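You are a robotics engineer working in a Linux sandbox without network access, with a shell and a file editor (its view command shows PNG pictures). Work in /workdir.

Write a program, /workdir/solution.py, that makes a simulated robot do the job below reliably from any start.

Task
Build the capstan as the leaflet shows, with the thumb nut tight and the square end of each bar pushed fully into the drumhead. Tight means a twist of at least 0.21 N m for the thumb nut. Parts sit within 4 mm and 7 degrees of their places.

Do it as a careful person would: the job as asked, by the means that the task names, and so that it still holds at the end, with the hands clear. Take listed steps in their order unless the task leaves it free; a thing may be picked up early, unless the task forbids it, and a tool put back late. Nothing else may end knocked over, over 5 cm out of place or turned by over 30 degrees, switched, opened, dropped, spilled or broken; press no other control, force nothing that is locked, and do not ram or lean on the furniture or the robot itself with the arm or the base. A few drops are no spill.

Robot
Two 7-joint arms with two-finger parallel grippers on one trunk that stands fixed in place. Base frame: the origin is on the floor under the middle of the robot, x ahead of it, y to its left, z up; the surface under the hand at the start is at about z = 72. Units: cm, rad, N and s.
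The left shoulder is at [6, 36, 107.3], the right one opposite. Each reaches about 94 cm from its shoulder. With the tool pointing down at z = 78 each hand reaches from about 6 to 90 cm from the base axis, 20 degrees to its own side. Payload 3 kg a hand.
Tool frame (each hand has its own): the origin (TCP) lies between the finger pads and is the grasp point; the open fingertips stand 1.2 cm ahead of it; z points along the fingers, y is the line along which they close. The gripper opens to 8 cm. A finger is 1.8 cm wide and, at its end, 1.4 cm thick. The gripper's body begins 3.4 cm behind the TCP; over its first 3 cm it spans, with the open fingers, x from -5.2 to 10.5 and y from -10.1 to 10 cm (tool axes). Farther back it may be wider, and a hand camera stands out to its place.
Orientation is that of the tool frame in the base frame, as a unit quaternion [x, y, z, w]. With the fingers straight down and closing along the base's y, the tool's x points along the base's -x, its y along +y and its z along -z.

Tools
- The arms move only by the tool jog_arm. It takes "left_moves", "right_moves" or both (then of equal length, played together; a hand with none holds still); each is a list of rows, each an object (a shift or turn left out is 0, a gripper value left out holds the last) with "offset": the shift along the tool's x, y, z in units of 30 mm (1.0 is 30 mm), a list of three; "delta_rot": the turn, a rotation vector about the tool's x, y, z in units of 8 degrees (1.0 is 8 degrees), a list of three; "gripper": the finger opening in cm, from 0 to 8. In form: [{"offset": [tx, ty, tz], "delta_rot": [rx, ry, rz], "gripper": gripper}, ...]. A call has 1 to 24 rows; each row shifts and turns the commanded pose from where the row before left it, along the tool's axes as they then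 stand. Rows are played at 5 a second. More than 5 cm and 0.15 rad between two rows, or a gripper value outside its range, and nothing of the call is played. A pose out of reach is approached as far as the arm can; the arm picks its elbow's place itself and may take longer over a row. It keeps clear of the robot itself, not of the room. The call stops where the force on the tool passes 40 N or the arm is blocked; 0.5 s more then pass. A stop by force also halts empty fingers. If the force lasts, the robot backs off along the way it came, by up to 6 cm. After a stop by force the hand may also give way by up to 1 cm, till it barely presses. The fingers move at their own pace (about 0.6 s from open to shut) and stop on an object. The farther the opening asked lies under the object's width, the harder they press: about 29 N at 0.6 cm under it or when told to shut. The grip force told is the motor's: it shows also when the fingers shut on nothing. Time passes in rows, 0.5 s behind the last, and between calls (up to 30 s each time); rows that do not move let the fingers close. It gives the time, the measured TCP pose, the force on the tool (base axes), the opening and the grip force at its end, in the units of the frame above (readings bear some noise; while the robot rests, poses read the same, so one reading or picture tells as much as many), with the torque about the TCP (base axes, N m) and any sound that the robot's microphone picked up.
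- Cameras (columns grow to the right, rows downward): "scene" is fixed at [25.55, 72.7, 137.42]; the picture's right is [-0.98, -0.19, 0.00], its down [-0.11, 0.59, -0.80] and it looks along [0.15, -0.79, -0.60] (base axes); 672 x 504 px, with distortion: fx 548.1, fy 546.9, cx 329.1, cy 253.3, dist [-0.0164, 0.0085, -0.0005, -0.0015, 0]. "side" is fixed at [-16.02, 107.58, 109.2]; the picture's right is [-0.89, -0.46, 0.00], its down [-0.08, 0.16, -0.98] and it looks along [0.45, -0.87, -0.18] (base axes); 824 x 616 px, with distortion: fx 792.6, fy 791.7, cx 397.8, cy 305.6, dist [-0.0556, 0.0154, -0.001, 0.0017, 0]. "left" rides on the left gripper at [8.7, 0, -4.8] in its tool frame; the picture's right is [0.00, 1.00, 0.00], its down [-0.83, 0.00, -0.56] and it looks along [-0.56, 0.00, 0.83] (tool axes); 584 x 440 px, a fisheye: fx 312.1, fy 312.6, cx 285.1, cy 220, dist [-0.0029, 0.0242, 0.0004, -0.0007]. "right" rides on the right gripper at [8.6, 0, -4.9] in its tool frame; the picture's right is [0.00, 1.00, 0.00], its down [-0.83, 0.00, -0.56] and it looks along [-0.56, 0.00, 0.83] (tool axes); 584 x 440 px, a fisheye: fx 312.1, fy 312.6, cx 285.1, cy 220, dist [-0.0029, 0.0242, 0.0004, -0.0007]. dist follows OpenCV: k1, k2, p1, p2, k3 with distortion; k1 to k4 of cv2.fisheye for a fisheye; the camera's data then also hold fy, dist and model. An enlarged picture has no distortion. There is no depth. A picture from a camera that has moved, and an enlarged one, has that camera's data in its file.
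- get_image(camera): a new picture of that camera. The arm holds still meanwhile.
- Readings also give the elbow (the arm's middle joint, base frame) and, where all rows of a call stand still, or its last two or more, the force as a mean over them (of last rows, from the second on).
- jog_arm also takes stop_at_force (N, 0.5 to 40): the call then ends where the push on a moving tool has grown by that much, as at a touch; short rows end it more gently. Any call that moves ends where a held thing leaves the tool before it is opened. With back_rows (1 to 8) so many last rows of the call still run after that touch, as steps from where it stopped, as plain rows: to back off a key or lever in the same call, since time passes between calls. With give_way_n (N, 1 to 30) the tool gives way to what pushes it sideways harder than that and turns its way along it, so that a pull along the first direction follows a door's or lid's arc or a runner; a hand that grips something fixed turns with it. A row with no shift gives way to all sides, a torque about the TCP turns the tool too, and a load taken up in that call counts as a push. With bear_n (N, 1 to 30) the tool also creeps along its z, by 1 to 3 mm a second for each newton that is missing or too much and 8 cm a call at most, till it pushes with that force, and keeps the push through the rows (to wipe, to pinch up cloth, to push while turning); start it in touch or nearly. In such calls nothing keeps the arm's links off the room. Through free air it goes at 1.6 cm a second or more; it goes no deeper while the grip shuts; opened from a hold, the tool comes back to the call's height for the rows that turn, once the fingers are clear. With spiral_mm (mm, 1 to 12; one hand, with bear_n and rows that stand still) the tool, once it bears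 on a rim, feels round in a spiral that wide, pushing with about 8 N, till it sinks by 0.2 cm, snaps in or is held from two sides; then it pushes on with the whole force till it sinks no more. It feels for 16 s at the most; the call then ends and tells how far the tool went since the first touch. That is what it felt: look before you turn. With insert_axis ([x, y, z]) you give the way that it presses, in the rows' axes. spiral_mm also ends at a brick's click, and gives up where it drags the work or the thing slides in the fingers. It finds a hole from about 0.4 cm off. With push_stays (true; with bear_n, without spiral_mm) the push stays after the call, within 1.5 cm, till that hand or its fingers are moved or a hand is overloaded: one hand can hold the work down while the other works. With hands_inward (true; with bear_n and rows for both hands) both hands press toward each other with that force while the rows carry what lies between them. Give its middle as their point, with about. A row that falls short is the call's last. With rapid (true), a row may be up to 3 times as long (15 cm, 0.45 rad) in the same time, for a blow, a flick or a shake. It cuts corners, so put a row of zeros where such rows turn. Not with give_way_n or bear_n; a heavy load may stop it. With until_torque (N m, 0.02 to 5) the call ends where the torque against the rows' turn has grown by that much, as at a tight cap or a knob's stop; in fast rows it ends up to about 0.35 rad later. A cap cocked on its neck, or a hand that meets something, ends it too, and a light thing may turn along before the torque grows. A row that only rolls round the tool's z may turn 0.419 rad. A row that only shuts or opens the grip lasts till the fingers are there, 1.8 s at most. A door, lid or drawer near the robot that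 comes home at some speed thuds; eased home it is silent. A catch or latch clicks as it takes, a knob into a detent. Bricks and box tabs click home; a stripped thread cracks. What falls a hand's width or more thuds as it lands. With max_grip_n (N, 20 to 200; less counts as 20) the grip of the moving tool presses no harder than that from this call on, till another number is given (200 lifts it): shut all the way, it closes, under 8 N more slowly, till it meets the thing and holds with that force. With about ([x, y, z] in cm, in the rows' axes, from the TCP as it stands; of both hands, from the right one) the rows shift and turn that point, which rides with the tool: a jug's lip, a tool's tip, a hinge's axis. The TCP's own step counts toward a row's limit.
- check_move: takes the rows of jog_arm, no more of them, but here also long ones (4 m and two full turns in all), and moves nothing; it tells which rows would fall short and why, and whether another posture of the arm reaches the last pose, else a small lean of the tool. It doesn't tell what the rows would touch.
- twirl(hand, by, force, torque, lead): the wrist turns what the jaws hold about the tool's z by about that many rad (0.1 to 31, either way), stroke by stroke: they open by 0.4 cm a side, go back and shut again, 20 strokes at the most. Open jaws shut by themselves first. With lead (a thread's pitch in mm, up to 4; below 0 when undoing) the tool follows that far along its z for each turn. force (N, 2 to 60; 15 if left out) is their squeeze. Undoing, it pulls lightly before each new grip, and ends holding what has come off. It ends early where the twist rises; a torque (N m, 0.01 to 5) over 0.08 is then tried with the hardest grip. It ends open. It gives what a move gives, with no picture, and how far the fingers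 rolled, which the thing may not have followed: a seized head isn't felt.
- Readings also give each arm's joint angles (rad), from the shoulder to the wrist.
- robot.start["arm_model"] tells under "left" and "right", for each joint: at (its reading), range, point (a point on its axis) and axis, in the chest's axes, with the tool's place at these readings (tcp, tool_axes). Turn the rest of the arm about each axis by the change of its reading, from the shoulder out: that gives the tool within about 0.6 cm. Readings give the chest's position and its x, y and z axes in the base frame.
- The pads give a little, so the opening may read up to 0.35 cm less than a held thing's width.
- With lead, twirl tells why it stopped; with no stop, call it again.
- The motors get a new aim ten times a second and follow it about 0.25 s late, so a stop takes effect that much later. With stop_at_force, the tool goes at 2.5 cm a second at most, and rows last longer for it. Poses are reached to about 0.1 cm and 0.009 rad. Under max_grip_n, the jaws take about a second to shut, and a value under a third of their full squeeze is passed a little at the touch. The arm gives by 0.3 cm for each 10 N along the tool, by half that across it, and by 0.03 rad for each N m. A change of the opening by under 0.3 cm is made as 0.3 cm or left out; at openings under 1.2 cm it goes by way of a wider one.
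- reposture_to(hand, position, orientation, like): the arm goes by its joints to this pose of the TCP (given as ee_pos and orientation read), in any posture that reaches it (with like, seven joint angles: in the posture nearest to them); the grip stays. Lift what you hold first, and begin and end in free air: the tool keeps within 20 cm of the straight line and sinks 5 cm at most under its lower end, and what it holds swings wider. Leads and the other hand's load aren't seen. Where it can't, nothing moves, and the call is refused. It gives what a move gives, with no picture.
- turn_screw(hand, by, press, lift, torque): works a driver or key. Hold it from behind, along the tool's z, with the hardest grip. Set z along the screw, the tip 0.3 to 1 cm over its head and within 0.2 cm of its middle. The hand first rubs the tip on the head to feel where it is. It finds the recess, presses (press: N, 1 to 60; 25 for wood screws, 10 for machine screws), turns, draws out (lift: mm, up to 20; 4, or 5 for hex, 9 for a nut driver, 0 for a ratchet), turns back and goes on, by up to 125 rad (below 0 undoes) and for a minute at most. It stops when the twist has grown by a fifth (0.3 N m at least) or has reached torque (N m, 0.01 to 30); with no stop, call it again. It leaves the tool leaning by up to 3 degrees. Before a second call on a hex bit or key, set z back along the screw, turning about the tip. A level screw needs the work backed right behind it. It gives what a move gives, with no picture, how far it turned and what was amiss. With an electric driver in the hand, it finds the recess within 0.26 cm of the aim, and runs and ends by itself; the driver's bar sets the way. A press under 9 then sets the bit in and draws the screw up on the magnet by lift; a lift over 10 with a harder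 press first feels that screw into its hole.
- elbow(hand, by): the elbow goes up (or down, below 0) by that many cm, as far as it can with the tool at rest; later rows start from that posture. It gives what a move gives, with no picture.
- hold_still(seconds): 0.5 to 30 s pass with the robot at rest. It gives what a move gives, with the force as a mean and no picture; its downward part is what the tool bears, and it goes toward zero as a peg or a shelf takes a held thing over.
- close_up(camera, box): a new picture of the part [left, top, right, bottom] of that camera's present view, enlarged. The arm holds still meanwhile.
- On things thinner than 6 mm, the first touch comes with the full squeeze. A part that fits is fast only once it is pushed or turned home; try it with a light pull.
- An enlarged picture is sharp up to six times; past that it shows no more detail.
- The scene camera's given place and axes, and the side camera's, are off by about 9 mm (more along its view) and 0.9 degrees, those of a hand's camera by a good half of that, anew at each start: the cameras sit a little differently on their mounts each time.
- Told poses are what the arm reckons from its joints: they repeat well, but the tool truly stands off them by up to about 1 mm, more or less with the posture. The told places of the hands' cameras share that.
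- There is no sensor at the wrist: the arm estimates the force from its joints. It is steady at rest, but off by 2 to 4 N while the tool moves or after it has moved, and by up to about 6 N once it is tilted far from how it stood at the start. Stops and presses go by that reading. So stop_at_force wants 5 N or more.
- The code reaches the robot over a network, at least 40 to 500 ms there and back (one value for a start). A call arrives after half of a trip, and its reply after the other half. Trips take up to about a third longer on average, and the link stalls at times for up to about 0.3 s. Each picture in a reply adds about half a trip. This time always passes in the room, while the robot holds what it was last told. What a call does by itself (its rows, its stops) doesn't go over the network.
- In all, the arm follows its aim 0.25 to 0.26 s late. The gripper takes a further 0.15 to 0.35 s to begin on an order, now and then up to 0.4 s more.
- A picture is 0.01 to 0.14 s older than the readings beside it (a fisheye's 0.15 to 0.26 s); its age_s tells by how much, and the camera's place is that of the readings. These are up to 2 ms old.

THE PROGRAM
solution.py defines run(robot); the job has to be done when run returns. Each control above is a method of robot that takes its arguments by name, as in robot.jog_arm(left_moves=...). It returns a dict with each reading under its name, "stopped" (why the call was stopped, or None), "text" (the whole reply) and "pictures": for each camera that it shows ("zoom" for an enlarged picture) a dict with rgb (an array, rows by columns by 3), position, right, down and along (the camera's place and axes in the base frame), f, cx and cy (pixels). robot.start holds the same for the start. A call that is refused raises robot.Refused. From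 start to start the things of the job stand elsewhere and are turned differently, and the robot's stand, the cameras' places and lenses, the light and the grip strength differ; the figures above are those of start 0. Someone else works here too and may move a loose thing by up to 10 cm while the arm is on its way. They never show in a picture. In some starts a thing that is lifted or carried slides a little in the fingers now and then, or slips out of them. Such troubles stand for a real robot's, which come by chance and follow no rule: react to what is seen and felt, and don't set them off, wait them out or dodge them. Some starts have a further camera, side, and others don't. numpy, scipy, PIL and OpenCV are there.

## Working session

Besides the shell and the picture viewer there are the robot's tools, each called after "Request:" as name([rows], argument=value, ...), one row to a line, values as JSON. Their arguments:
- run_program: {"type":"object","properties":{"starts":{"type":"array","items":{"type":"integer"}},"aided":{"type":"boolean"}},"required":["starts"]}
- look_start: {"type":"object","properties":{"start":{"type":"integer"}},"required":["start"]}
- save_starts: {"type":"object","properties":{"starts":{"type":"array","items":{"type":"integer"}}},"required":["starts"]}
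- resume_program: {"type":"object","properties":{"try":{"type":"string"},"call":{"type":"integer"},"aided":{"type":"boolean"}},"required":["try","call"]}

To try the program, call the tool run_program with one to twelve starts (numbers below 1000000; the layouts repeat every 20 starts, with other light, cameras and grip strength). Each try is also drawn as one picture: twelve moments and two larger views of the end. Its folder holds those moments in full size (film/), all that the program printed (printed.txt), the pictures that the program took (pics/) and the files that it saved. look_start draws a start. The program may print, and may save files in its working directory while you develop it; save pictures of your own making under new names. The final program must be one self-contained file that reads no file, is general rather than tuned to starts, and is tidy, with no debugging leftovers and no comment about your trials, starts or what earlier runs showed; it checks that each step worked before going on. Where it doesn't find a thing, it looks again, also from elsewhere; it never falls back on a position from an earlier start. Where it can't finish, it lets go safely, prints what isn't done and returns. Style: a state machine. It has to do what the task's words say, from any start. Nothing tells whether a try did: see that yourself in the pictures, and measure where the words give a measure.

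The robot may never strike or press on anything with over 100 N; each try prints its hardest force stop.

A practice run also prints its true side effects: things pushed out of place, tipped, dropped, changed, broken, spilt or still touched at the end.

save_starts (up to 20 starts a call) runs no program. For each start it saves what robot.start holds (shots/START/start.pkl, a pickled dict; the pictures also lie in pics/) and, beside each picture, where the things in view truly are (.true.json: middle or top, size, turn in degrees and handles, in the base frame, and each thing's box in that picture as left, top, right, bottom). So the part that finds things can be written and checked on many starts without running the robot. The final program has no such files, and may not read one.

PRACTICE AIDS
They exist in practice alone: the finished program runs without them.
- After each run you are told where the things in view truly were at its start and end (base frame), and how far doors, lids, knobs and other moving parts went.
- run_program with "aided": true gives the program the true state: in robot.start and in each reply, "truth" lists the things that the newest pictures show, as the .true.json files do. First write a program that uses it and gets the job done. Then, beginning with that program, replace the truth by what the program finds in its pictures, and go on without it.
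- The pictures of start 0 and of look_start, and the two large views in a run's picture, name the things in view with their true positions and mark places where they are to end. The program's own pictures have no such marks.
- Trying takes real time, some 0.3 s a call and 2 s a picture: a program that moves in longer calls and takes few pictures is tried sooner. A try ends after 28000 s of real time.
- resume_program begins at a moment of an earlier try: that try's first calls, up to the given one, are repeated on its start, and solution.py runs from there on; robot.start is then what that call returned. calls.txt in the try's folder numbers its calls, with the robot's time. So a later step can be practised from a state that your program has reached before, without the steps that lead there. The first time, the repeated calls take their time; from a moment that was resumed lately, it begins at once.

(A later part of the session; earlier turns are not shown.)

```bash
cd /workdir; ls; wc -l src/*.py dev/*.py; cat dev/build.sh
```

```text
dev
m1.png
m2.png
m3.png
m_scene.png
pics
runs
shots
solution.py
src
start0
   268 src/a_geometry.py
   140 src/b_fit.py
    65 src/c_parts.py
   183 src/d_search.py
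   243 src/e_hand.py
   107 src/f_bench.py
    95 src/g_grips.py
   402 src/h_job.py
    40 dev/base0.py
    72 dev/dv.py
   160 dev/e_hand_old.py
   342 dev/g_job_old.py
    65 dev/hooks.py
     7 dev/kin.py
     8 dev/mont.py
     3 dev/res.py
    37 dev/shapefit.py
     3 dev/skip.py
    19 dev/t1.py
    17 dev/t10.py
    25 dev/t11.py
    18 dev/t12.py
    31 dev/t13.py
    12 dev/t14.py
    13 dev/t15.py
    31 dev/t16.py
    16 dev/t17.py
    10 dev/t18.py
     7 dev/t19.py
    17 dev/t2.py
    17 dev/t20.py
     9 dev/t21.py
    19 dev/t22.py
    15 dev/t3.py
    30 dev/t4.py
    21 dev/t5.py
    53 dev/t6.py
    22 dev/t7.py
    11 dev/t8.py
    27 dev/t9.py
    14 dev/x1.py
    15 dev/x2.py
    14 dev/x3.py
  2723 total
#!/bin/sh
# usage: build.sh [extra files]
cd /workdir; cat src/[a-y]_*.py "$@" > solution.py; python3 -c "import ast;ast.parse(open('/workdir/solution.py').read())"; wc -l solution.py
```

```bash
cd /workdir; cat src/a_geometry.py src/b_fit.py
```

```text
from copy import copy
from enum import Enum, auto
from functools import cached_property, lru_cache

import cv2
import numpy as np
from scipy import ndimage
from scipy.optimize import least_squares, linear_sum_assignment
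from scipy.spatial import ConvexHull, cKDTree
from scipy.spatial.transform import Rotation

# ----------------------------------------------------------------------------
# Poses (4 x 4 matrices, cm) and cameras
# ----------------------------------------------------------------------------

X, Y, Z = np.eye(3)


def pose(position=(0, 0, 0), rotation=None):
    matrix = np.eye(4)
    matrix[:3, 3] = position
    if rotation is not None:
        matrix[:3, :3] = rotation
    return matrix


def shift(x=0.0, y=0.0, z=0.0):
    return pose((x, y, z))


def turn(axis, degrees):
    return pose(rotation=Rotation.from_rotvec(np.radians(degrees) * axis).as_matrix())


def twist(step):
    """The pose given by a shift (cm) and a rotation vector (rad)."""
    return pose(step[:3], Rotation.from_rotvec(step[3:]).as_matrix())


def untwist(matrix):
    return np.r_[matrix[:3, 3], Rotation.from_matrix(matrix[:3, :3]).as_rotvec()]


def inverse(matrix):
    return pose(-matrix[:3, :3].T @ matrix[:3, 3], matrix[:3, :3].T)


def carry(matrix, points):
    return np.asarray(points, float) @ matrix[:3, :3].T + matrix[:3, 3]


def unit(vectors):
    vectors = np.asarray(vectors, float)
    return vectors / np.maximum(np.linalg.norm(vectors, axis=-1, keepdims=True), 1e-12)


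def wrap(degrees, period=360.0):
    return (degrees + period / 2) % period - period / 2


def heading(vector):
    return np.degrees(np.arctan2(vector[1], vector[0]))


def angle_between(a, b):
    return np.degrees(np.arccos(np.clip(unit(a) @ unit(b), -1, 1)))


def turn_between(a, b):
    return np.degrees(np.linalg.norm(untwist(inverse(a) @ b)[3:]))


def frame(position, z_axis, x_hint):
    """A pose with the given z axis and its x axis as near to x_hint as may be."""
    z_axis = unit(z_axis)
    y_axis = unit(np.cross(z_axis, x_hint))
    return pose(position, np.column_stack([np.cross(y_axis, z_axis), y_axis, z_axis]))


class View:
    """A picture with its lens and the place of its camera."""

    def __init__(self, picture):
        self.rgb = np.asarray(picture["rgb"], np.float32)
        self.height, self.width = self.rgb.shape[:2]
        axes = np.column_stack([picture["right"], picture["down"], picture["along"]])
        self.pose = pose(picture["position"], Rotation.from_matrix(axes).as_matrix())
        self.focal = np.array([picture["f"], picture.get("fy", picture["f"])], float)
        self.centre = np.array([picture["cx"], picture["cy"]], float)
        self.fisheye = picture.get("model") == "fisheye"
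        self.dist = np.array(picture.get("dist", np.zeros(5)), float)
        self.smooth = cv2.GaussianBlur(self.rgb, (0, 0), 0.8)

    @property
    def eye(self):
        return self.pose[:3, 3]

    def lens(self, q):
        """Pixels of points given in the camera's own frame."""
        k = self.dist
        if self.fisheye:
            r = np.maximum(np.hypot(q[..., 0], q[..., 1]), 1e-9)
            a = np.arctan2(r, q[..., 2])
            bent = a * (1 + k[0] * a**2 + k[1] * a**4 + k[2] * a**6 + k[3] * a**8)
            return q[..., :2] * (bent / r)[..., None] * self.focal + self.centre
        flat = q[..., :2] / np.maximum(q[..., 2:], 1e-3)
        if k.any():
            x, y = flat[..., 0], flat[..., 1]
            r2 = np.minimum(x * x + y * y, 2.0)
            gain = 1 + k[0] * r2 + k[1] * r2**2 + k[4] * r2**3
            flat = np.stack([x * gain + 2 * k[2] * x * y + k[3] * (r2 + 2 * x * x),
                             y * gain + 2 * k[3] * x * y + k[2] * (r2 + 2 * y * y)], -1)
        return flat * self.focal + self.centre

    def project(self, points):
        return self.lens(carry(inverse(self.pose), points))

    def rays(self, pixels):
        """Unit directions in the base frame through the given pixels."""
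        pixels = np.asarray(pixels, float)
        flat = (pixels - self.centre) / self.focal
        for _ in range(8 if self.dist.any() else 1):
            if self.fisheye:
                a = np.linalg.norm(flat, axis=-1, keepdims=True)
                q = np.concatenate([flat * np.sinc(a / np.pi), np.cos(a)], -1)
            else:
                q = np.concatenate([flat, np.ones_like(flat[..., :1])], -1)
            flat = flat + (pixels - self.lens(q)) / self.focal
        return unit(q) @ self.pose[:3, :3].T

    def on_level(self, pixels, z):
        """Where the rays through the pixels meet the level plane at height z."""
        rays = self.rays(pixels)
        return self.eye + rays * ((z - self.eye[2]) / np.minimum(rays[..., 2:], -1e-3))

    def shows(self, pixels, margin=2):
        return ((pixels[..., 0] >= margin) & (pixels[..., 0] < self.width - margin)
                & (pixels[..., 1] >= margin) & (pixels[..., 1] < self.height - margin))

    def colours(self, pixels):
        flat = pixels.reshape(-1, 2).T[::-1]
        planes = [ndimage.map_coordinates(self.smooth[..., c], flat, order=1, mode="nearest")
                  for c in range(3)]
        return np.stack(planes, -1).reshape(pixels.shape[:-1] + (3,))


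# ----------------------------------------------------------------------------
# Shapes: unions of convex solids
# ----------------------------------------------------------------------------

class Solid:
    """A convex solid of one material."""

    def __init__(self, points, material):
        self.points = np.asarray(points, float)
        self.material = material
        hull = ConvexHull(self.points)
        self.planes, face = np.unique(np.round(hull.equations, 5) + 0.0, axis=0, return_inverse=True)
        face = face.ravel()
        edges = [(*np.delete(corners, k), face[i], face[j])
                 for i, (corners, neighbours) in enumerate(zip(hull.simplices, hull.neighbors))
                 for k, j in enumerate(neighbours) if j > i and face[i] != face[j]]
        self.edges = np.array(edges)
        self.middle = self.points.mean(0)
        self.radius = np.linalg.norm(self.points - self.middle, axis=1).max()

    @cached_property
    def wire(self):
        """Points along the edges, about half a centimetre apart."""
        ends = self.points[self.edges[:, :2]]
        points = np.concatenate([np.linspace(a, b, int(2 * np.linalg.norm(b - a)) + 2) for a, b in ends])
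        return points[np.unique(np.round(points / 0.3), axis=0, return_index=True)[1]]

    def distance(self, points):
        """Roughly how far the nearest of the points is outside the solid; below 0 inside."""
        return np.min(np.max(points @ self.planes[:, :3].T + self.planes[:, 3], axis=1))

    def hit(self, eye, rays):
        """Distance along each ray to the solid (inf where it misses) and the face that it meets."""
        distance, face = np.full(len(rays), np.inf), np.zeros(len(rays), int)
        offset = self.middle - eye
        near = offset @ offset - (rays @ offset) ** 2 < self.radius**2
        if near.any():
            slope = rays[near] @ self.planes[:, :3].T
            gap = self.planes[:, :3] @ eye + self.planes[:, 3]
            reach = -gap / np.where(np.abs(slope) < 1e-9, 1e-9, slope)
            entries = np.where(slope <= -1e-9, reach, -np.inf)
            enter, leave = entries.max(1), np.where(slope > -1e-9, reach, np.inf).min(1)
            distance[near], face[near] = np.where((enter < leave) & (enter > 0), enter, np.inf), entries.argmax(1)
        return distance, face

    def outline(self, eye, up, spacing):
        """Points and tangents of the outline seen from eye, and of creases between top and sides."""
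        front = (self.planes[:, :3] @ eye + self.planes[:, 3] > 0)[self.edges[:, 2:]]
        rise = (self.planes[:, :3] @ up)[self.edges[:, 2:]]
        rim = self.edges[(front.sum(1) == 1) | (front.all(1) & (np.ptp(rise, axis=1) > 0.42))]
        start = self.points[rim[:, 0]]
        span = self.points[rim[:, 1]] - start
        seen = np.linalg.norm(np.cross(span, unit(start - eye)), axis=1)
        ends = np.cumsum(seen)
        marks = np.arange(spacing / 2, ends[-1], spacing) if len(rim) else np.zeros(0)
        which = np.searchsorted(ends, marks)
        share = 1 - (ends[which] - marks) / seen[which]
        return start[which] + span[which] * share[:, None], unit(span[which])


def box(xs, ys, zs, material):
    return Solid([(x, y, z) for x in xs for y in ys for z in zs], material)


def lathe(profile, material, sides=48, phase=0.0, place=np.eye(4)):
    """A convex solid round the z axis from (radius, height) pairs."""
    angles = np.radians(phase + np.arange(sides) * 360 / sides)
    points = [(r * np.cos(a), r * np.sin(a), z) for r, z in profile for a in angles]
    return Solid(carry(place, points), material)


def slab(profile, thickness, material):
    """A convex plate in the x-z plane from its (x, z) corners."""
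    return Solid([(x, y, z) for x, z in profile for y in (-thickness / 2, thickness / 2)], material)


class Body:
    """A shape at a pose."""

    def __init__(self, shape, place):
        self.shape, self.pose = shape, place

    @property
    def position(self):
        return self.pose[:3, 3]

    @property
    def points(self):
        return carry(self.pose, np.concatenate([solid.points for solid in self.shape]))

    @property
    def middle(self):
        points = np.concatenate([solid.points for solid in self.shape])
        return carry(self.pose, (points.min(0) + points.max(0)) / 2)


def cast(bodies, eye, rays):
    """For the first surface on each ray: distance, material, index of its body and how far it faces up."""
    distance, rise = np.full(len(rays), np.inf), np.ones(len(rays))
    material, owner = np.full(len(rays), "mat", object), np.full(len(rays), -1)
    for index, body in enumerate(bodies):
        own_eye, own_rays = carry(inverse(body.pose), eye), rays @ body.pose[:3, :3]
        for solid in body.shape:
            reach, face = solid.hit(own_eye, own_rays)
            nearer = reach < distance
            distance[nearer], material[nearer], owner[nearer] = reach[nearer], solid.material, index
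            rise[nearer] = solid.planes[face[nearer], :3] @ body.pose[2, :3]
    return distance, material, owner, rise


def clearance(body, others, enough=1.0):
    """The least gap between the body and the others, if it is under enough."""
    least = enough
    for other in others:
        there = inverse(other.pose) @ body.pose
        for own in body.shape:
            middle = carry(there, own.middle)
            for solid in other.shape:
                if solid.distance(middle[None]) < own.radius + least:
                    least = min(least, solid.distance(carry(there, own.wire)),
                                own.distance(carry(inverse(there), solid.wire)))
    return least


# ----------------------------------------------------------------------------
# Fitting shapes to the edges in pictures
# ----------------------------------------------------------------------------

# The colours of faces that look up. Only their ratios are used, so light and colour cast drop out.
COLOURS = {
    "mat": (40, 44, 43), "deck": (110, 84, 55), "steel": (52, 50, 45), "iron": (38, 33, 28),
    "oak": (54, 30, 17), "brass": (105, 74, 24), "drum": (99, 60, 36), "red": (100, 37, 28),
    "ash": (108, 82, 41), "holder": (100, 96, 85), "pad": (44, 39, 33), "hand": (160, 148, 126),
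    "vague": (60, 60, 60),
}
DARK = 5.0
MOSTLY_HUE = np.eye(3) - 0.7 / 3

# How far (cm) a hand may stand from where its joints put it.
ARM_PLAY = 0.04


def tint(colours):
    """Logarithmic colour in which brightness counts far less than hue."""
    return np.log(np.asarray(colours, float) + DARK) @ MOSTLY_HUE


def expected_edges(view, body, others, spacing=5.0):
    """The edges of the body that should show in a view: points, normals in the picture, colour steps."""
    eye = carry(inverse(body.pose), view.eye)
    pixel = np.linalg.norm(eye - body.shape[0].middle) / view.focal[0]
    parts = [solid.outline(eye, body.pose[2, :3], spacing * pixel) for solid in body.shape]
    points, tangents = (np.concatenate(part) for part in zip(*parts))
    pixels = view.project(carry(body.pose, points))
    along = unit(view.project(carry(body.pose, points + 0.01 * tangents)) - pixels)
    keep = view.shows(pixels, 5)
    points, pixels, normals = points[keep], pixels[keep], along[keep, ::-1] * (1, -1)
    sides = np.concatenate([pixels + d * normals for d in (-0.7, 0.7, -2.5, 2.5)])
    reach, material, owner, rise = (a.reshape(4, -1) for a in cast([body, *others], view.eye, view.rays(sides)))
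    colours = np.array([COLOURS[name] for name in material.ravel()], float).reshape(4, -1, 3)
    tints = tint(colours * np.exp(0.7 * (rise[..., None] - 1)))
    steps = tints[1] - tints[0]
    keep = (np.linalg.norm(steps, axis=1) > 0.15) & (material != "vague").all(0) & (owner[:2] == 0).any(0)
    keep &= (np.linalg.norm(tints[2:] - tints[:2], axis=2) < 0.12).all(0)
    keep &= (reach[:2] > np.linalg.norm(points - eye, axis=1) - 0.15 - 3 * pixel).all(0)
    return points[keep], normals[keep], steps[keep]


def find_edges(view, pixels, normals, steps, reach):
    """Along each normal, the offset of the picture's edge that best shows the colour step."""
    offsets = np.arange(-np.ceil(reach) - 3, np.ceil(reach) + 3.1, 0.5)
    line = pixels[:, None] + offsets[:, None] * normals[:, None]
    beside = normals[:, None, ::-1] * (1.5, -1.5)
    profile = sum(view.colours(line + k * beside) for k in (-1, 0, 1)) / 3
    slope = np.linalg.norm(profile[:, 6:-4] - profile[:, 4:-6], axis=2)
    tints = tint(profile)
    seen = tints[:, 10:] - tints[:, :-10]
    size, wanted = np.linalg.norm(seen, axis=2), np.linalg.norm(steps, axis=1)[:, None]
    likeness = np.einsum("nmc,nc->nm", seen, steps) / (size * wanted + 1e-9)
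    score = np.clip((likeness - 0.5) * 2, 0, 1) * np.minimum(size / wanted, 1)
    offsets = offsets[5:-5]
    peak = (slope[:, 1:-1] >= slope[:, :-2]) & (slope[:, 1:-1] > slope[:, 2:]) & (slope[:, 1:-1] > 0.8)
    score = score[:, 1:-1] * peak * view.shows(line[:, 6:-6])
    best = np.argmax(score * np.exp(-0.7 * (offsets[1:-1] / reach) ** 2), axis=1)
    rows = np.arange(len(best))
    a, b, c = (slope[rows, best + k] for k in range(3))
    fine = 0.25 * (a - c) / np.minimum(a - 2 * b + c, -1e-6)
    return offsets[best + 1] + np.clip(fine, -0.5, 0.5), score[rows, best] > 0.25


def adjust(pairs, others, arrange, spread, reach):
    """Fit parameters so that each (view, body) pair's edges lie on those in the picture.

    arrange(parameters) sets the poses, spread is each parameter's expected size and reach (cm)
    is how far the edges may be off at first. Gives the share of the edges that were found.
    """
    spread = np.asarray(spread, float)
    values = np.zeros(len(spread))
    share = 0.0
    for stage in (reach, 0.6 * reach, 0.3 * reach, 0.12 * reach, 0.0, 0.0):
        arrange(values)
        matches, expected = [], 0
        for view, body in pairs:
            points, normals, steps = expected_edges(view, body, [o for o in others if o is not body])
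            expected += len(points)
            if len(points):
                places = carry(body.pose, points)
                window = max(3.0, stage * view.focal[0] / np.linalg.norm(places.mean(0) - view.eye))
                pixels = view.project(places)
                offset, good = find_edges(view, pixels, normals, steps, window)
                goal = np.sum(pixels * normals, 1) + offset
                matches.append((view, body, points[good], normals[good], goal[good], window))
        if sum(len(m[2]) for m in matches) < 12:
            return 0.0
        scale = np.concatenate([np.full(len(m[2]), m[5] / 4) for m in matches])

        def misses(trial):
            arrange(trial)
            return np.concatenate([np.sum(view.project(carry(body.pose, points)) * normals, 1) - goal
                                   for view, body, points, normals, goal, _ in matches])

        miss = misses(values)
        slopes = np.column_stack([(misses(values + 1e-3 * step) - miss) / 1e-3 for step in np.diag(spread)])
        change = np.zeros(len(spread))
        for _ in range(8):
            weight = 1 / (1 + ((miss + slopes @ change) / scale) ** 2) ** 2 / (8 * scale**2)
            normal = slopes.T @ (slopes * weight[:, None]) + np.eye(len(spread))
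            change = -np.linalg.solve(normal, slopes.T @ (weight * miss) + values / spread)
        values = values + change * spread
        share = np.sum(np.abs(misses(values)) < 1.5) / expected
    return share


def fit(views, body, others, spread, reach, pivot=None):
    """Move the body onto its edges; spread is in cm and degrees, in the axes of pivot."""
    start = body.pose
    pivot = start if pivot is None else pivot
    spread = np.asarray(spread, float) * np.repeat([1, np.pi / 180], 3)
    free = spread > 0
    views = [copy(view) for view in views]
    places = [view.pose for view in views]

    def arrange(values):
        step = np.zeros(6)
        step[free] = values[:free.sum()]
        body.pose = pivot @ twist(step) @ inverse(pivot) @ start
        for view, place, play in zip(views, places, values[free.sum():].reshape(-1, 2)):
            view.pose = place @ shift(*play)

    plays = np.full(2 * len(views) if len(views) > 1 else 0, ARM_PLAY)
    return adjust([(view, body) for view in views], others, arrange, np.r_[spread[free], plays], reach)


def agreement(views, body, others):
    """The share of the body's edges that the pictures show just where they should be."""
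    found = []
    for view in views:
        points, normals, steps = expected_edges(view, body, others)
        if len(points):
            offset, good = find_edges(view, view.project(carry(body.pose, points)), normals, steps, 4.0)
            found.append(good & (np.abs(offset) < 2.5))
    return np.concatenate(found).mean() if found else 0.0
```

```bash
cd /workdir; cat src/c_parts.py src/d_search.py
```

```text
# ----------------------------------------------------------------------------
# The parts of the kit (cm)
# ----------------------------------------------------------------------------

CORNER = 1 / np.cos(np.pi / 6)
DECK_TOP, DISC_TOP, BARREL_TOP, KEY_TOP, STUD_TOP = 1.6, 2.8, 7.6, 9.0, 11.7
BARREL_FLAT = 1.8

# The origin is under the middle of the base; a slot lies along x.
BARREL = [
    box((-6.5, 6.5), (-6.5, 6.5), (1.0, DECK_TOP), "deck"),
    box((-6.5, 6.5), (-6.5, 6.5), (0.0, 1.0), "steel"),
    lathe([(4.7, DECK_TOP), (4.7, DISC_TOP)], "iron", 64),
    lathe([(BARREL_FLAT * CORNER, DISC_TOP), (BARREL_FLAT * CORNER, BARREL_TOP)], "oak", 6, 30),
    lathe([(0.8 * CORNER, BARREL_TOP), (0.8 * CORNER, KEY_TOP - 0.2), (0.63 * CORNER, KEY_TOP)], "oak", 6, 30),
    lathe([(0.4, KEY_TOP), (0.4, STUD_TOP - 0.1), (0.3, STUD_TOP)], "brass", 24),
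]

# The origin is at the foot of the straight back; x points away from the barrel.
WHELP_HEIGHT = 5.8
WHELP = [
    slab([(0.12, 0), (2.03, 0), (2.15, 0.12), (2.15, 1.3), (1.62, 2.7), (0, 2.7), (0, 0.12)], 0.8, "red"),
    slab([(0, 2.7), (1.62, 2.7), (1.32, 4.4), (0, 4.4)], 0.8, "red"),
    slab([(0, 4.4), (1.32, 4.4), (1.67, 4.6), (1.67, WHELP_HEIGHT), (0, WHELP_HEIGHT)], 0.8, "red"),
]
HOLDER = [box((-0.5, 2.65), (-0.9, 0.9), (0.0, 1.0), "holder")]
WHELP_IN_HOLDER = [slab([(0, 1.0), (2.15, 1.0), (2.15, 1.3), (1.62, 2.7), (0, 2.7)], 0.8, "red"), *WHELP[1:], *HOLDER]

# The origin is under the middle; a bar hole lies along x.
DRUM_RADIUS, DRUM_TOP, HUB_TOP, HOLE_LEVEL, HOLE_MOUTH = 4.4, 2.2, 3.3, 1.25, 1.04
DRUMHEAD = [lathe([(DRUM_RADIUS, low), (DRUM_RADIUS, high)], material, 64) for low, high, material in
            ((0.0, 0.2, "drum"), (0.2, 0.5, "iron"), (0.5, 1.8, "drum"), (1.8, 2.1, "iron"), (2.1, DRUM_TOP, "drum"))]
DRUMHEAD.append(lathe([(2.1, DRUM_TOP), (2.1, HUB_TOP)], "iron"))

# The origin is under the middle; a corner lies along x.
NUT_HEIGHT = 1.8
NUT = [lathe([(1.4, 0.6), (1.4, 1.5), (1.2, NUT_HEIGHT)], "brass", 12), lathe([(1.0, 0.0), (1.0, 0.6)], "brass", 24)]

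# The origin is the middle of the square end; x runs to the handle.
BAR_LENGTH = 10.4
BAR = [
    Solid([(x, a * s, b * s) for x, s in ((0, 0.27), (0.15, 0.4), (4.2, 0.4)) for a in (-1, 1) for b in (-1, 1)], "ash"),
    lathe([(0.4, 4.2), (0.33, BAR_LENGTH - 0.18), (0.18, BAR_LENGTH)], "ash", 20, place=turn(Y, 90)),
]
RAILS = [box((x - 0.35, x + 0.35), (-2.1, 2.1), (-1.2, -0.4), "holder") for x in (2.0, 8.4)]

# The gripper behind its fingers, with the camera on its stick, in the tool frame.
PALM = [box((-2.0, 2.0), (-10.1, 10.1), (-12.0, -3.4), "vague"), box((-5.3, 7.0), (-3.5, 3.5), (-16.0, -4.5), "vague")]
CAMERA = box((-2.0, 2.0), (-2.0, 2.0), (-3.0, 0.6), "vague")


@lru_cache(None)
def finger_shape(opening):
    """Both fingers in the tool frame; faces that aren't modelled closely are vague."""
    shape = []
    for side in (-1, 1):
        for top, inner, outer, material in ((-0.53, 0.35, 0.96, "pad"), (-0.53, 0.02, 0.35, "vague"),
                                            (-0.6, 0.96, 1.43, "hand")):
            corners = [(0.88, top), (-0.9, top), (0.88, 0.92), (-0.9, 0.92), (0.58, 1.22), (-0.6, 1.22)]
            shape.append(Solid([(x, side * (opening / 2 + y), z) for x, z in corners for y in (inner, outer)], material))
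        arm = [(0.9, 0.85, -0.6), (0.9, 1.5, -0.6), (1.1, 1.6, -3.4), (1.1, 3.2, -2.4), (1.1, 3.2, -3.4)]
        shape.append(Solid([(a * x, side * (opening / 2 + y), z) for x, y, z in arm for a in (-1, 1)], "vague"))
    return shape


# ----------------------------------------------------------------------------
# Finding loose things by colour and outline
# ----------------------------------------------------------------------------

TABLE_LEVEL, MAT_LEVEL = 72.0, 72.9
CELL = 0.15

# Logarithms of red and blue over green, less those of the mat.
HUES = {"mat": (0.0, 0.0), "table": (0.17, -0.14), "deck": (0.36, -0.41), "drum": (0.6, -0.47),
        "red": (1.0, -0.25), "ash": (0.35, -0.62), "brass": (0.43, -0.95)}


def hue(colours):
    logs = np.log(np.asarray(colours, float) + 2.0)
    return logs[..., ::2] - logs[..., 1:2]


def mat_hue(view):
    """The mat is the bluest wide patch before the robot."""
    spots = np.stack(np.meshgrid(np.arange(35.0, 75.0), np.arange(-30.0, 30.0), MAT_LEVEL), -1).reshape(-1, 3)
    pixels = view.project(spots)
    hues = hue(view.colours(pixels[view.shows(pixels)]))
    blueness = hues[:, 1] - hues[:, 0]
    return np.median(hues[blueness > np.percentile(blueness, 60)], axis=0)


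def resting(shape, tip, yaws):
    """The shape tipped over as given, on the mat with its middle above the origin, at each of the yaws."""
    body = Body(shape, tip)
    settled = shift(*-body.middle[:2], MAT_LEVEL - body.points[:, 2].min()) @ tip
    return [Body(shape, turn(Z, yaw) @ settled) for yaw in yaws]


class Kind:
    """A sort of thing: its shape, the hues that it shows and the ways in which it can rest."""

    def __init__(self, name, shape, hues, rests):
        self.name, self.shape, self.hues = name, shape, hues
        self.rests = [body for tip, yaws in rests for body in resting(shape, tip, yaws)]
        self.radius = np.linalg.norm(self.rests[0].points - self.rests[0].middle, axis=1).max()


UPRIGHT = np.eye(4)
ALL_ROUND = range(0, 360, 15)
BARRELS = Kind("barrel", BARREL, ["deck"], [(UPRIGHT, range(0, 90, 6))])
WHELPS = Kind("whelp", WHELP, ["red"], [(tip, ALL_ROUND) for tip in (
    UPRIGHT, turn(X, 90), turn(X, -90), turn(Y, -90), turn(Y, 84), turn(X, 180))])
WHELPS.rests += resting(WHELP_IN_HOLDER, UPRIGHT, ALL_ROUND)
DRUMHEADS = Kind("drumhead", DRUMHEAD, ["drum"], [
    (UPRIGHT, [0]), (turn(Y, 11), range(0, 360, 45)), (turn(X, 180), [0]), (turn(Y, 90), ALL_ROUND)])
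NUTS = Kind("thumb nut", NUT, ["brass", "ash"], [
    (UPRIGHT, [0]), (turn(X, 180), [0]), (turn(Y, 35), range(0, 360, 45)), (turn(Y, 90), range(0, 360, 30))])
BARS = Kind("bar", BAR, ["ash", "brass", "deck"], [(UPRIGHT, range(0, 360, 5))])


class Plan:
    """A view laid flat on the mat, between two corners: the hue that is seen against each cell."""

    def __init__(self, view, low, high):
        self.eye, self.low = view.eye, np.asarray(low, float)
        xs, ys = (np.arange(a, b, CELL) for a, b in zip(low, high))
        pixels = view.project(np.stack(np.meshgrid(xs, ys, MAT_LEVEL), -1)[:, :, 0])
        hues = hue(view.colours(pixels)) - view.white
        self.seen = view.shows(pixels)
        self.hues = np.argmin([np.sum((hues - value) ** 2, -1) for value in HUES.values()], axis=0)

    def mask(self, names):
        return self.seen & np.isin(self.hues, [list(HUES).index(name) for name in names])

    def cells(self, points):
        drop = np.maximum(self.eye[2] - points[..., 2:], 0.5)
        flat = self.eye[:2] + (points[..., :2] - self.eye[:2]) * (self.eye[2] - MAT_LEVEL) / drop
        return (flat - self.low) / CELL

    def point(self, cell, z):
        flat = self.low + CELL * np.asarray(cell)
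        return np.r_[self.eye[:2] + (flat - self.eye[:2]) * (self.eye[2] - z) / (self.eye[2] - MAT_LEVEL), z]

    def draw(self, body, hues=None, corner=(0, 0), size=None):
        """The cells in which the body shows one of the hues, or shows at all."""
        canvas = np.zeros(self.seen.shape if size is None else size, np.uint8)
        for solid in sorted(body.shape, key=lambda solid: body.pose[2, :3] @ solid.middle):
            outline = cv2.convexHull(np.int32(8 * (self.cells(carry(body.pose, solid.points)) - corner)))
            cv2.fillConvexPoly(canvas, outline, int(hues is None or solid.material in hues), shift=3)
        return canvas


def grown(mask, cells):
    return cv2.dilate(np.uint8(mask), cv2.getStructuringElement(cv2.MORPH_ELLIPSE, (2 * cells + 1,) * 2))


def evidence_of(plan, kind, known):
    """For each cell 1 where it shows the kind's hue, -1 where it shows another and 0 where it tells nothing."""
    unsure = ~plan.seen
    for body in known:
        unsure |= grown(plan.draw(body), 3) > 0
    mask = cv2.morphologyEx(np.uint8(plan.mask(kind.hues) & ~unsure), cv2.MORPH_OPEN, np.ones((2, 2)))
    return np.float32(np.where(unsure, 0, 2.0 * mask - 1))


def slide(plan, kind, evidence, body, reach):
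    """Slide a body by up to reach to where it best covers the evidence: score, share covered and the body there."""
    cells, margin = plan.cells(body.points), int(reach / CELL)
    corner = np.floor(cells.min(0)).astype(int) - 3
    size = np.ceil(cells.max(0)).astype(int) + 4 - corner
    inside = plan.draw(body, kind.hues, corner, size[::-1])
    window = cv2.warpAffine(evidence, np.c_[np.eye(2), margin - corner], (size + 2 * margin).tolist(), flags=cv2.INTER_NEAREST)
    scores = (cv2.matchTemplate(window, np.float32(inside), cv2.TM_CCORR)
              - cv2.matchTemplate(np.maximum(window, 0), np.float32(grown(inside, 2) - inside), cv2.TM_CCORR) / 2)
    _, score, _, place = cv2.minMaxLoc(scores)
    middle = body.middle
    moved = plan.point(plan.cells(middle) + place - margin, middle[2])
    return score, score / max(inside.sum(), 1), Body(body.shape, pose(moved - middle) @ body.pose)


def spot(plan, kind, known=()):
    """Roughly where things of a kind are on the plan. Wooden patches that run off it are the floor."""
    evidence = evidence_of(plan, kind, known)
    labels, _ = ndimage.label(plan.mask(["deck", "ash", "brass"]))
    rim = np.r_[labels[0], labels[-1], labels[:, 0], labels[:, -1]]
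    mask = (evidence > 0) & ~np.isin(labels, rim[rim > 0])
    smallest = max(0.5, 0.06 * kind.radius**2) / CELL**2
    things = []
    for _ in range(20):
        labels, count = ndimage.label(grown(mask, 1))
        areas = ndimage.sum(mask, labels, np.arange(1, count + 1))
        if count == 0 or areas.max() < smallest:
            break
        blob = mask & (labels == 1 + np.argmax(areas))
        cells = np.argwhere(blob)[:, ::-1]
        reach = 0.5 + CELL * np.abs(cells - cells.mean(0)).max()
        bodies = (Body(rest.shape, shift(*plan.point(cells.mean(0), rest.middle[2])[:2]) @ rest.pose) for rest in kind.rests)
        own = np.minimum(evidence, blob)
        _, covered, best = max((slide(plan, kind, own, body, reach) for body in bodies), key=lambda match: match[0])
        explained = grown(plan.draw(best), 2) > 0
        if covered < 0.3 or not (explained & blob).any():
            mask &= ~blob
        else:
            mask &= ~explained
            evidence[explained] = 0
            things.append(best)
    return things


def crossing(eyes, points):
    """Where lines of sight through the points come nearest to each other, and by how much they miss."""
    across = [np.eye(3) - np.outer(ray, ray) for ray in unit(np.subtract(points, eyes))]
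    nearest = np.linalg.solve(sum(across) + 1e-4 * np.eye(3), sum(a @ point + 1e-4 * point / len(points) for a, point in zip(across, points)))
    return nearest, max(np.linalg.norm(a @ (nearest - point)) for a, point in zip(across, points))


def guess_poses(views, kind, point, known, reach=2.5):
    """The poses near a point that best explain the outlines in all the views, the likeliest first."""
    plans = [Plan(view, point[:2] - 14, point[:2] + 14) for view in views]
    evidences = [evidence_of(plan, kind, known) for plan in plans]
    matches = []
    for rest in kind.rests:
        body = Body(rest.shape, shift(*point[:2]) @ rest.pose)
        scores, covers, slid = zip(*(slide(plan, kind, evidence, body, reach) for plan, evidence in zip(plans, evidences)))
        middle, miss = crossing([view.eye for view in views], [each.middle for each in slid])
        if np.mean(covers) > 0.25 and TABLE_LEVEL - 0.7 < MAT_LEVEL + middle[2] - body.middle[2] < MAT_LEVEL + 3.5:
            matches.append((sum(scores) / (1 + miss), Body(rest.shape, pose(middle - body.middle) @ body.pose)))
    guesses = []
    for _, body in sorted(matches, key=lambda match: -match[0]):
        alike = [guess for guess in guesses if guess.shape is body.shape and np.allclose(guess.pose[2, :3], body.pose[2, :3])]
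        if len(alike) < 3 and all(turn_between(body.pose, guess.pose) > 25 for guess in alike):
            guesses.append(body)
    return guesses[:10]


def locate(views, kind, point, known, others):
    """The thing of a kind near a point, fitted to its edges, and the share of them that was found."""
    found = [(0.0, None)]
    for guess in guess_poses(views, kind, point, known):
        found.append((fit(views, guess, others, (0.4, 0.4, 0.4, 4, 4, 8), 0.6, pivot=pose(guess.middle)), guess))
    share, body = max(found, key=lambda item: item[0])
    for level in (TABLE_LEVEL, MAT_LEVEL) if body else ():
        gap = body.points[:, 2].min() - level
        if abs(gap) < 0.35:
            body.pose = shift(z=-gap) @ body.pose
    return share, body
```

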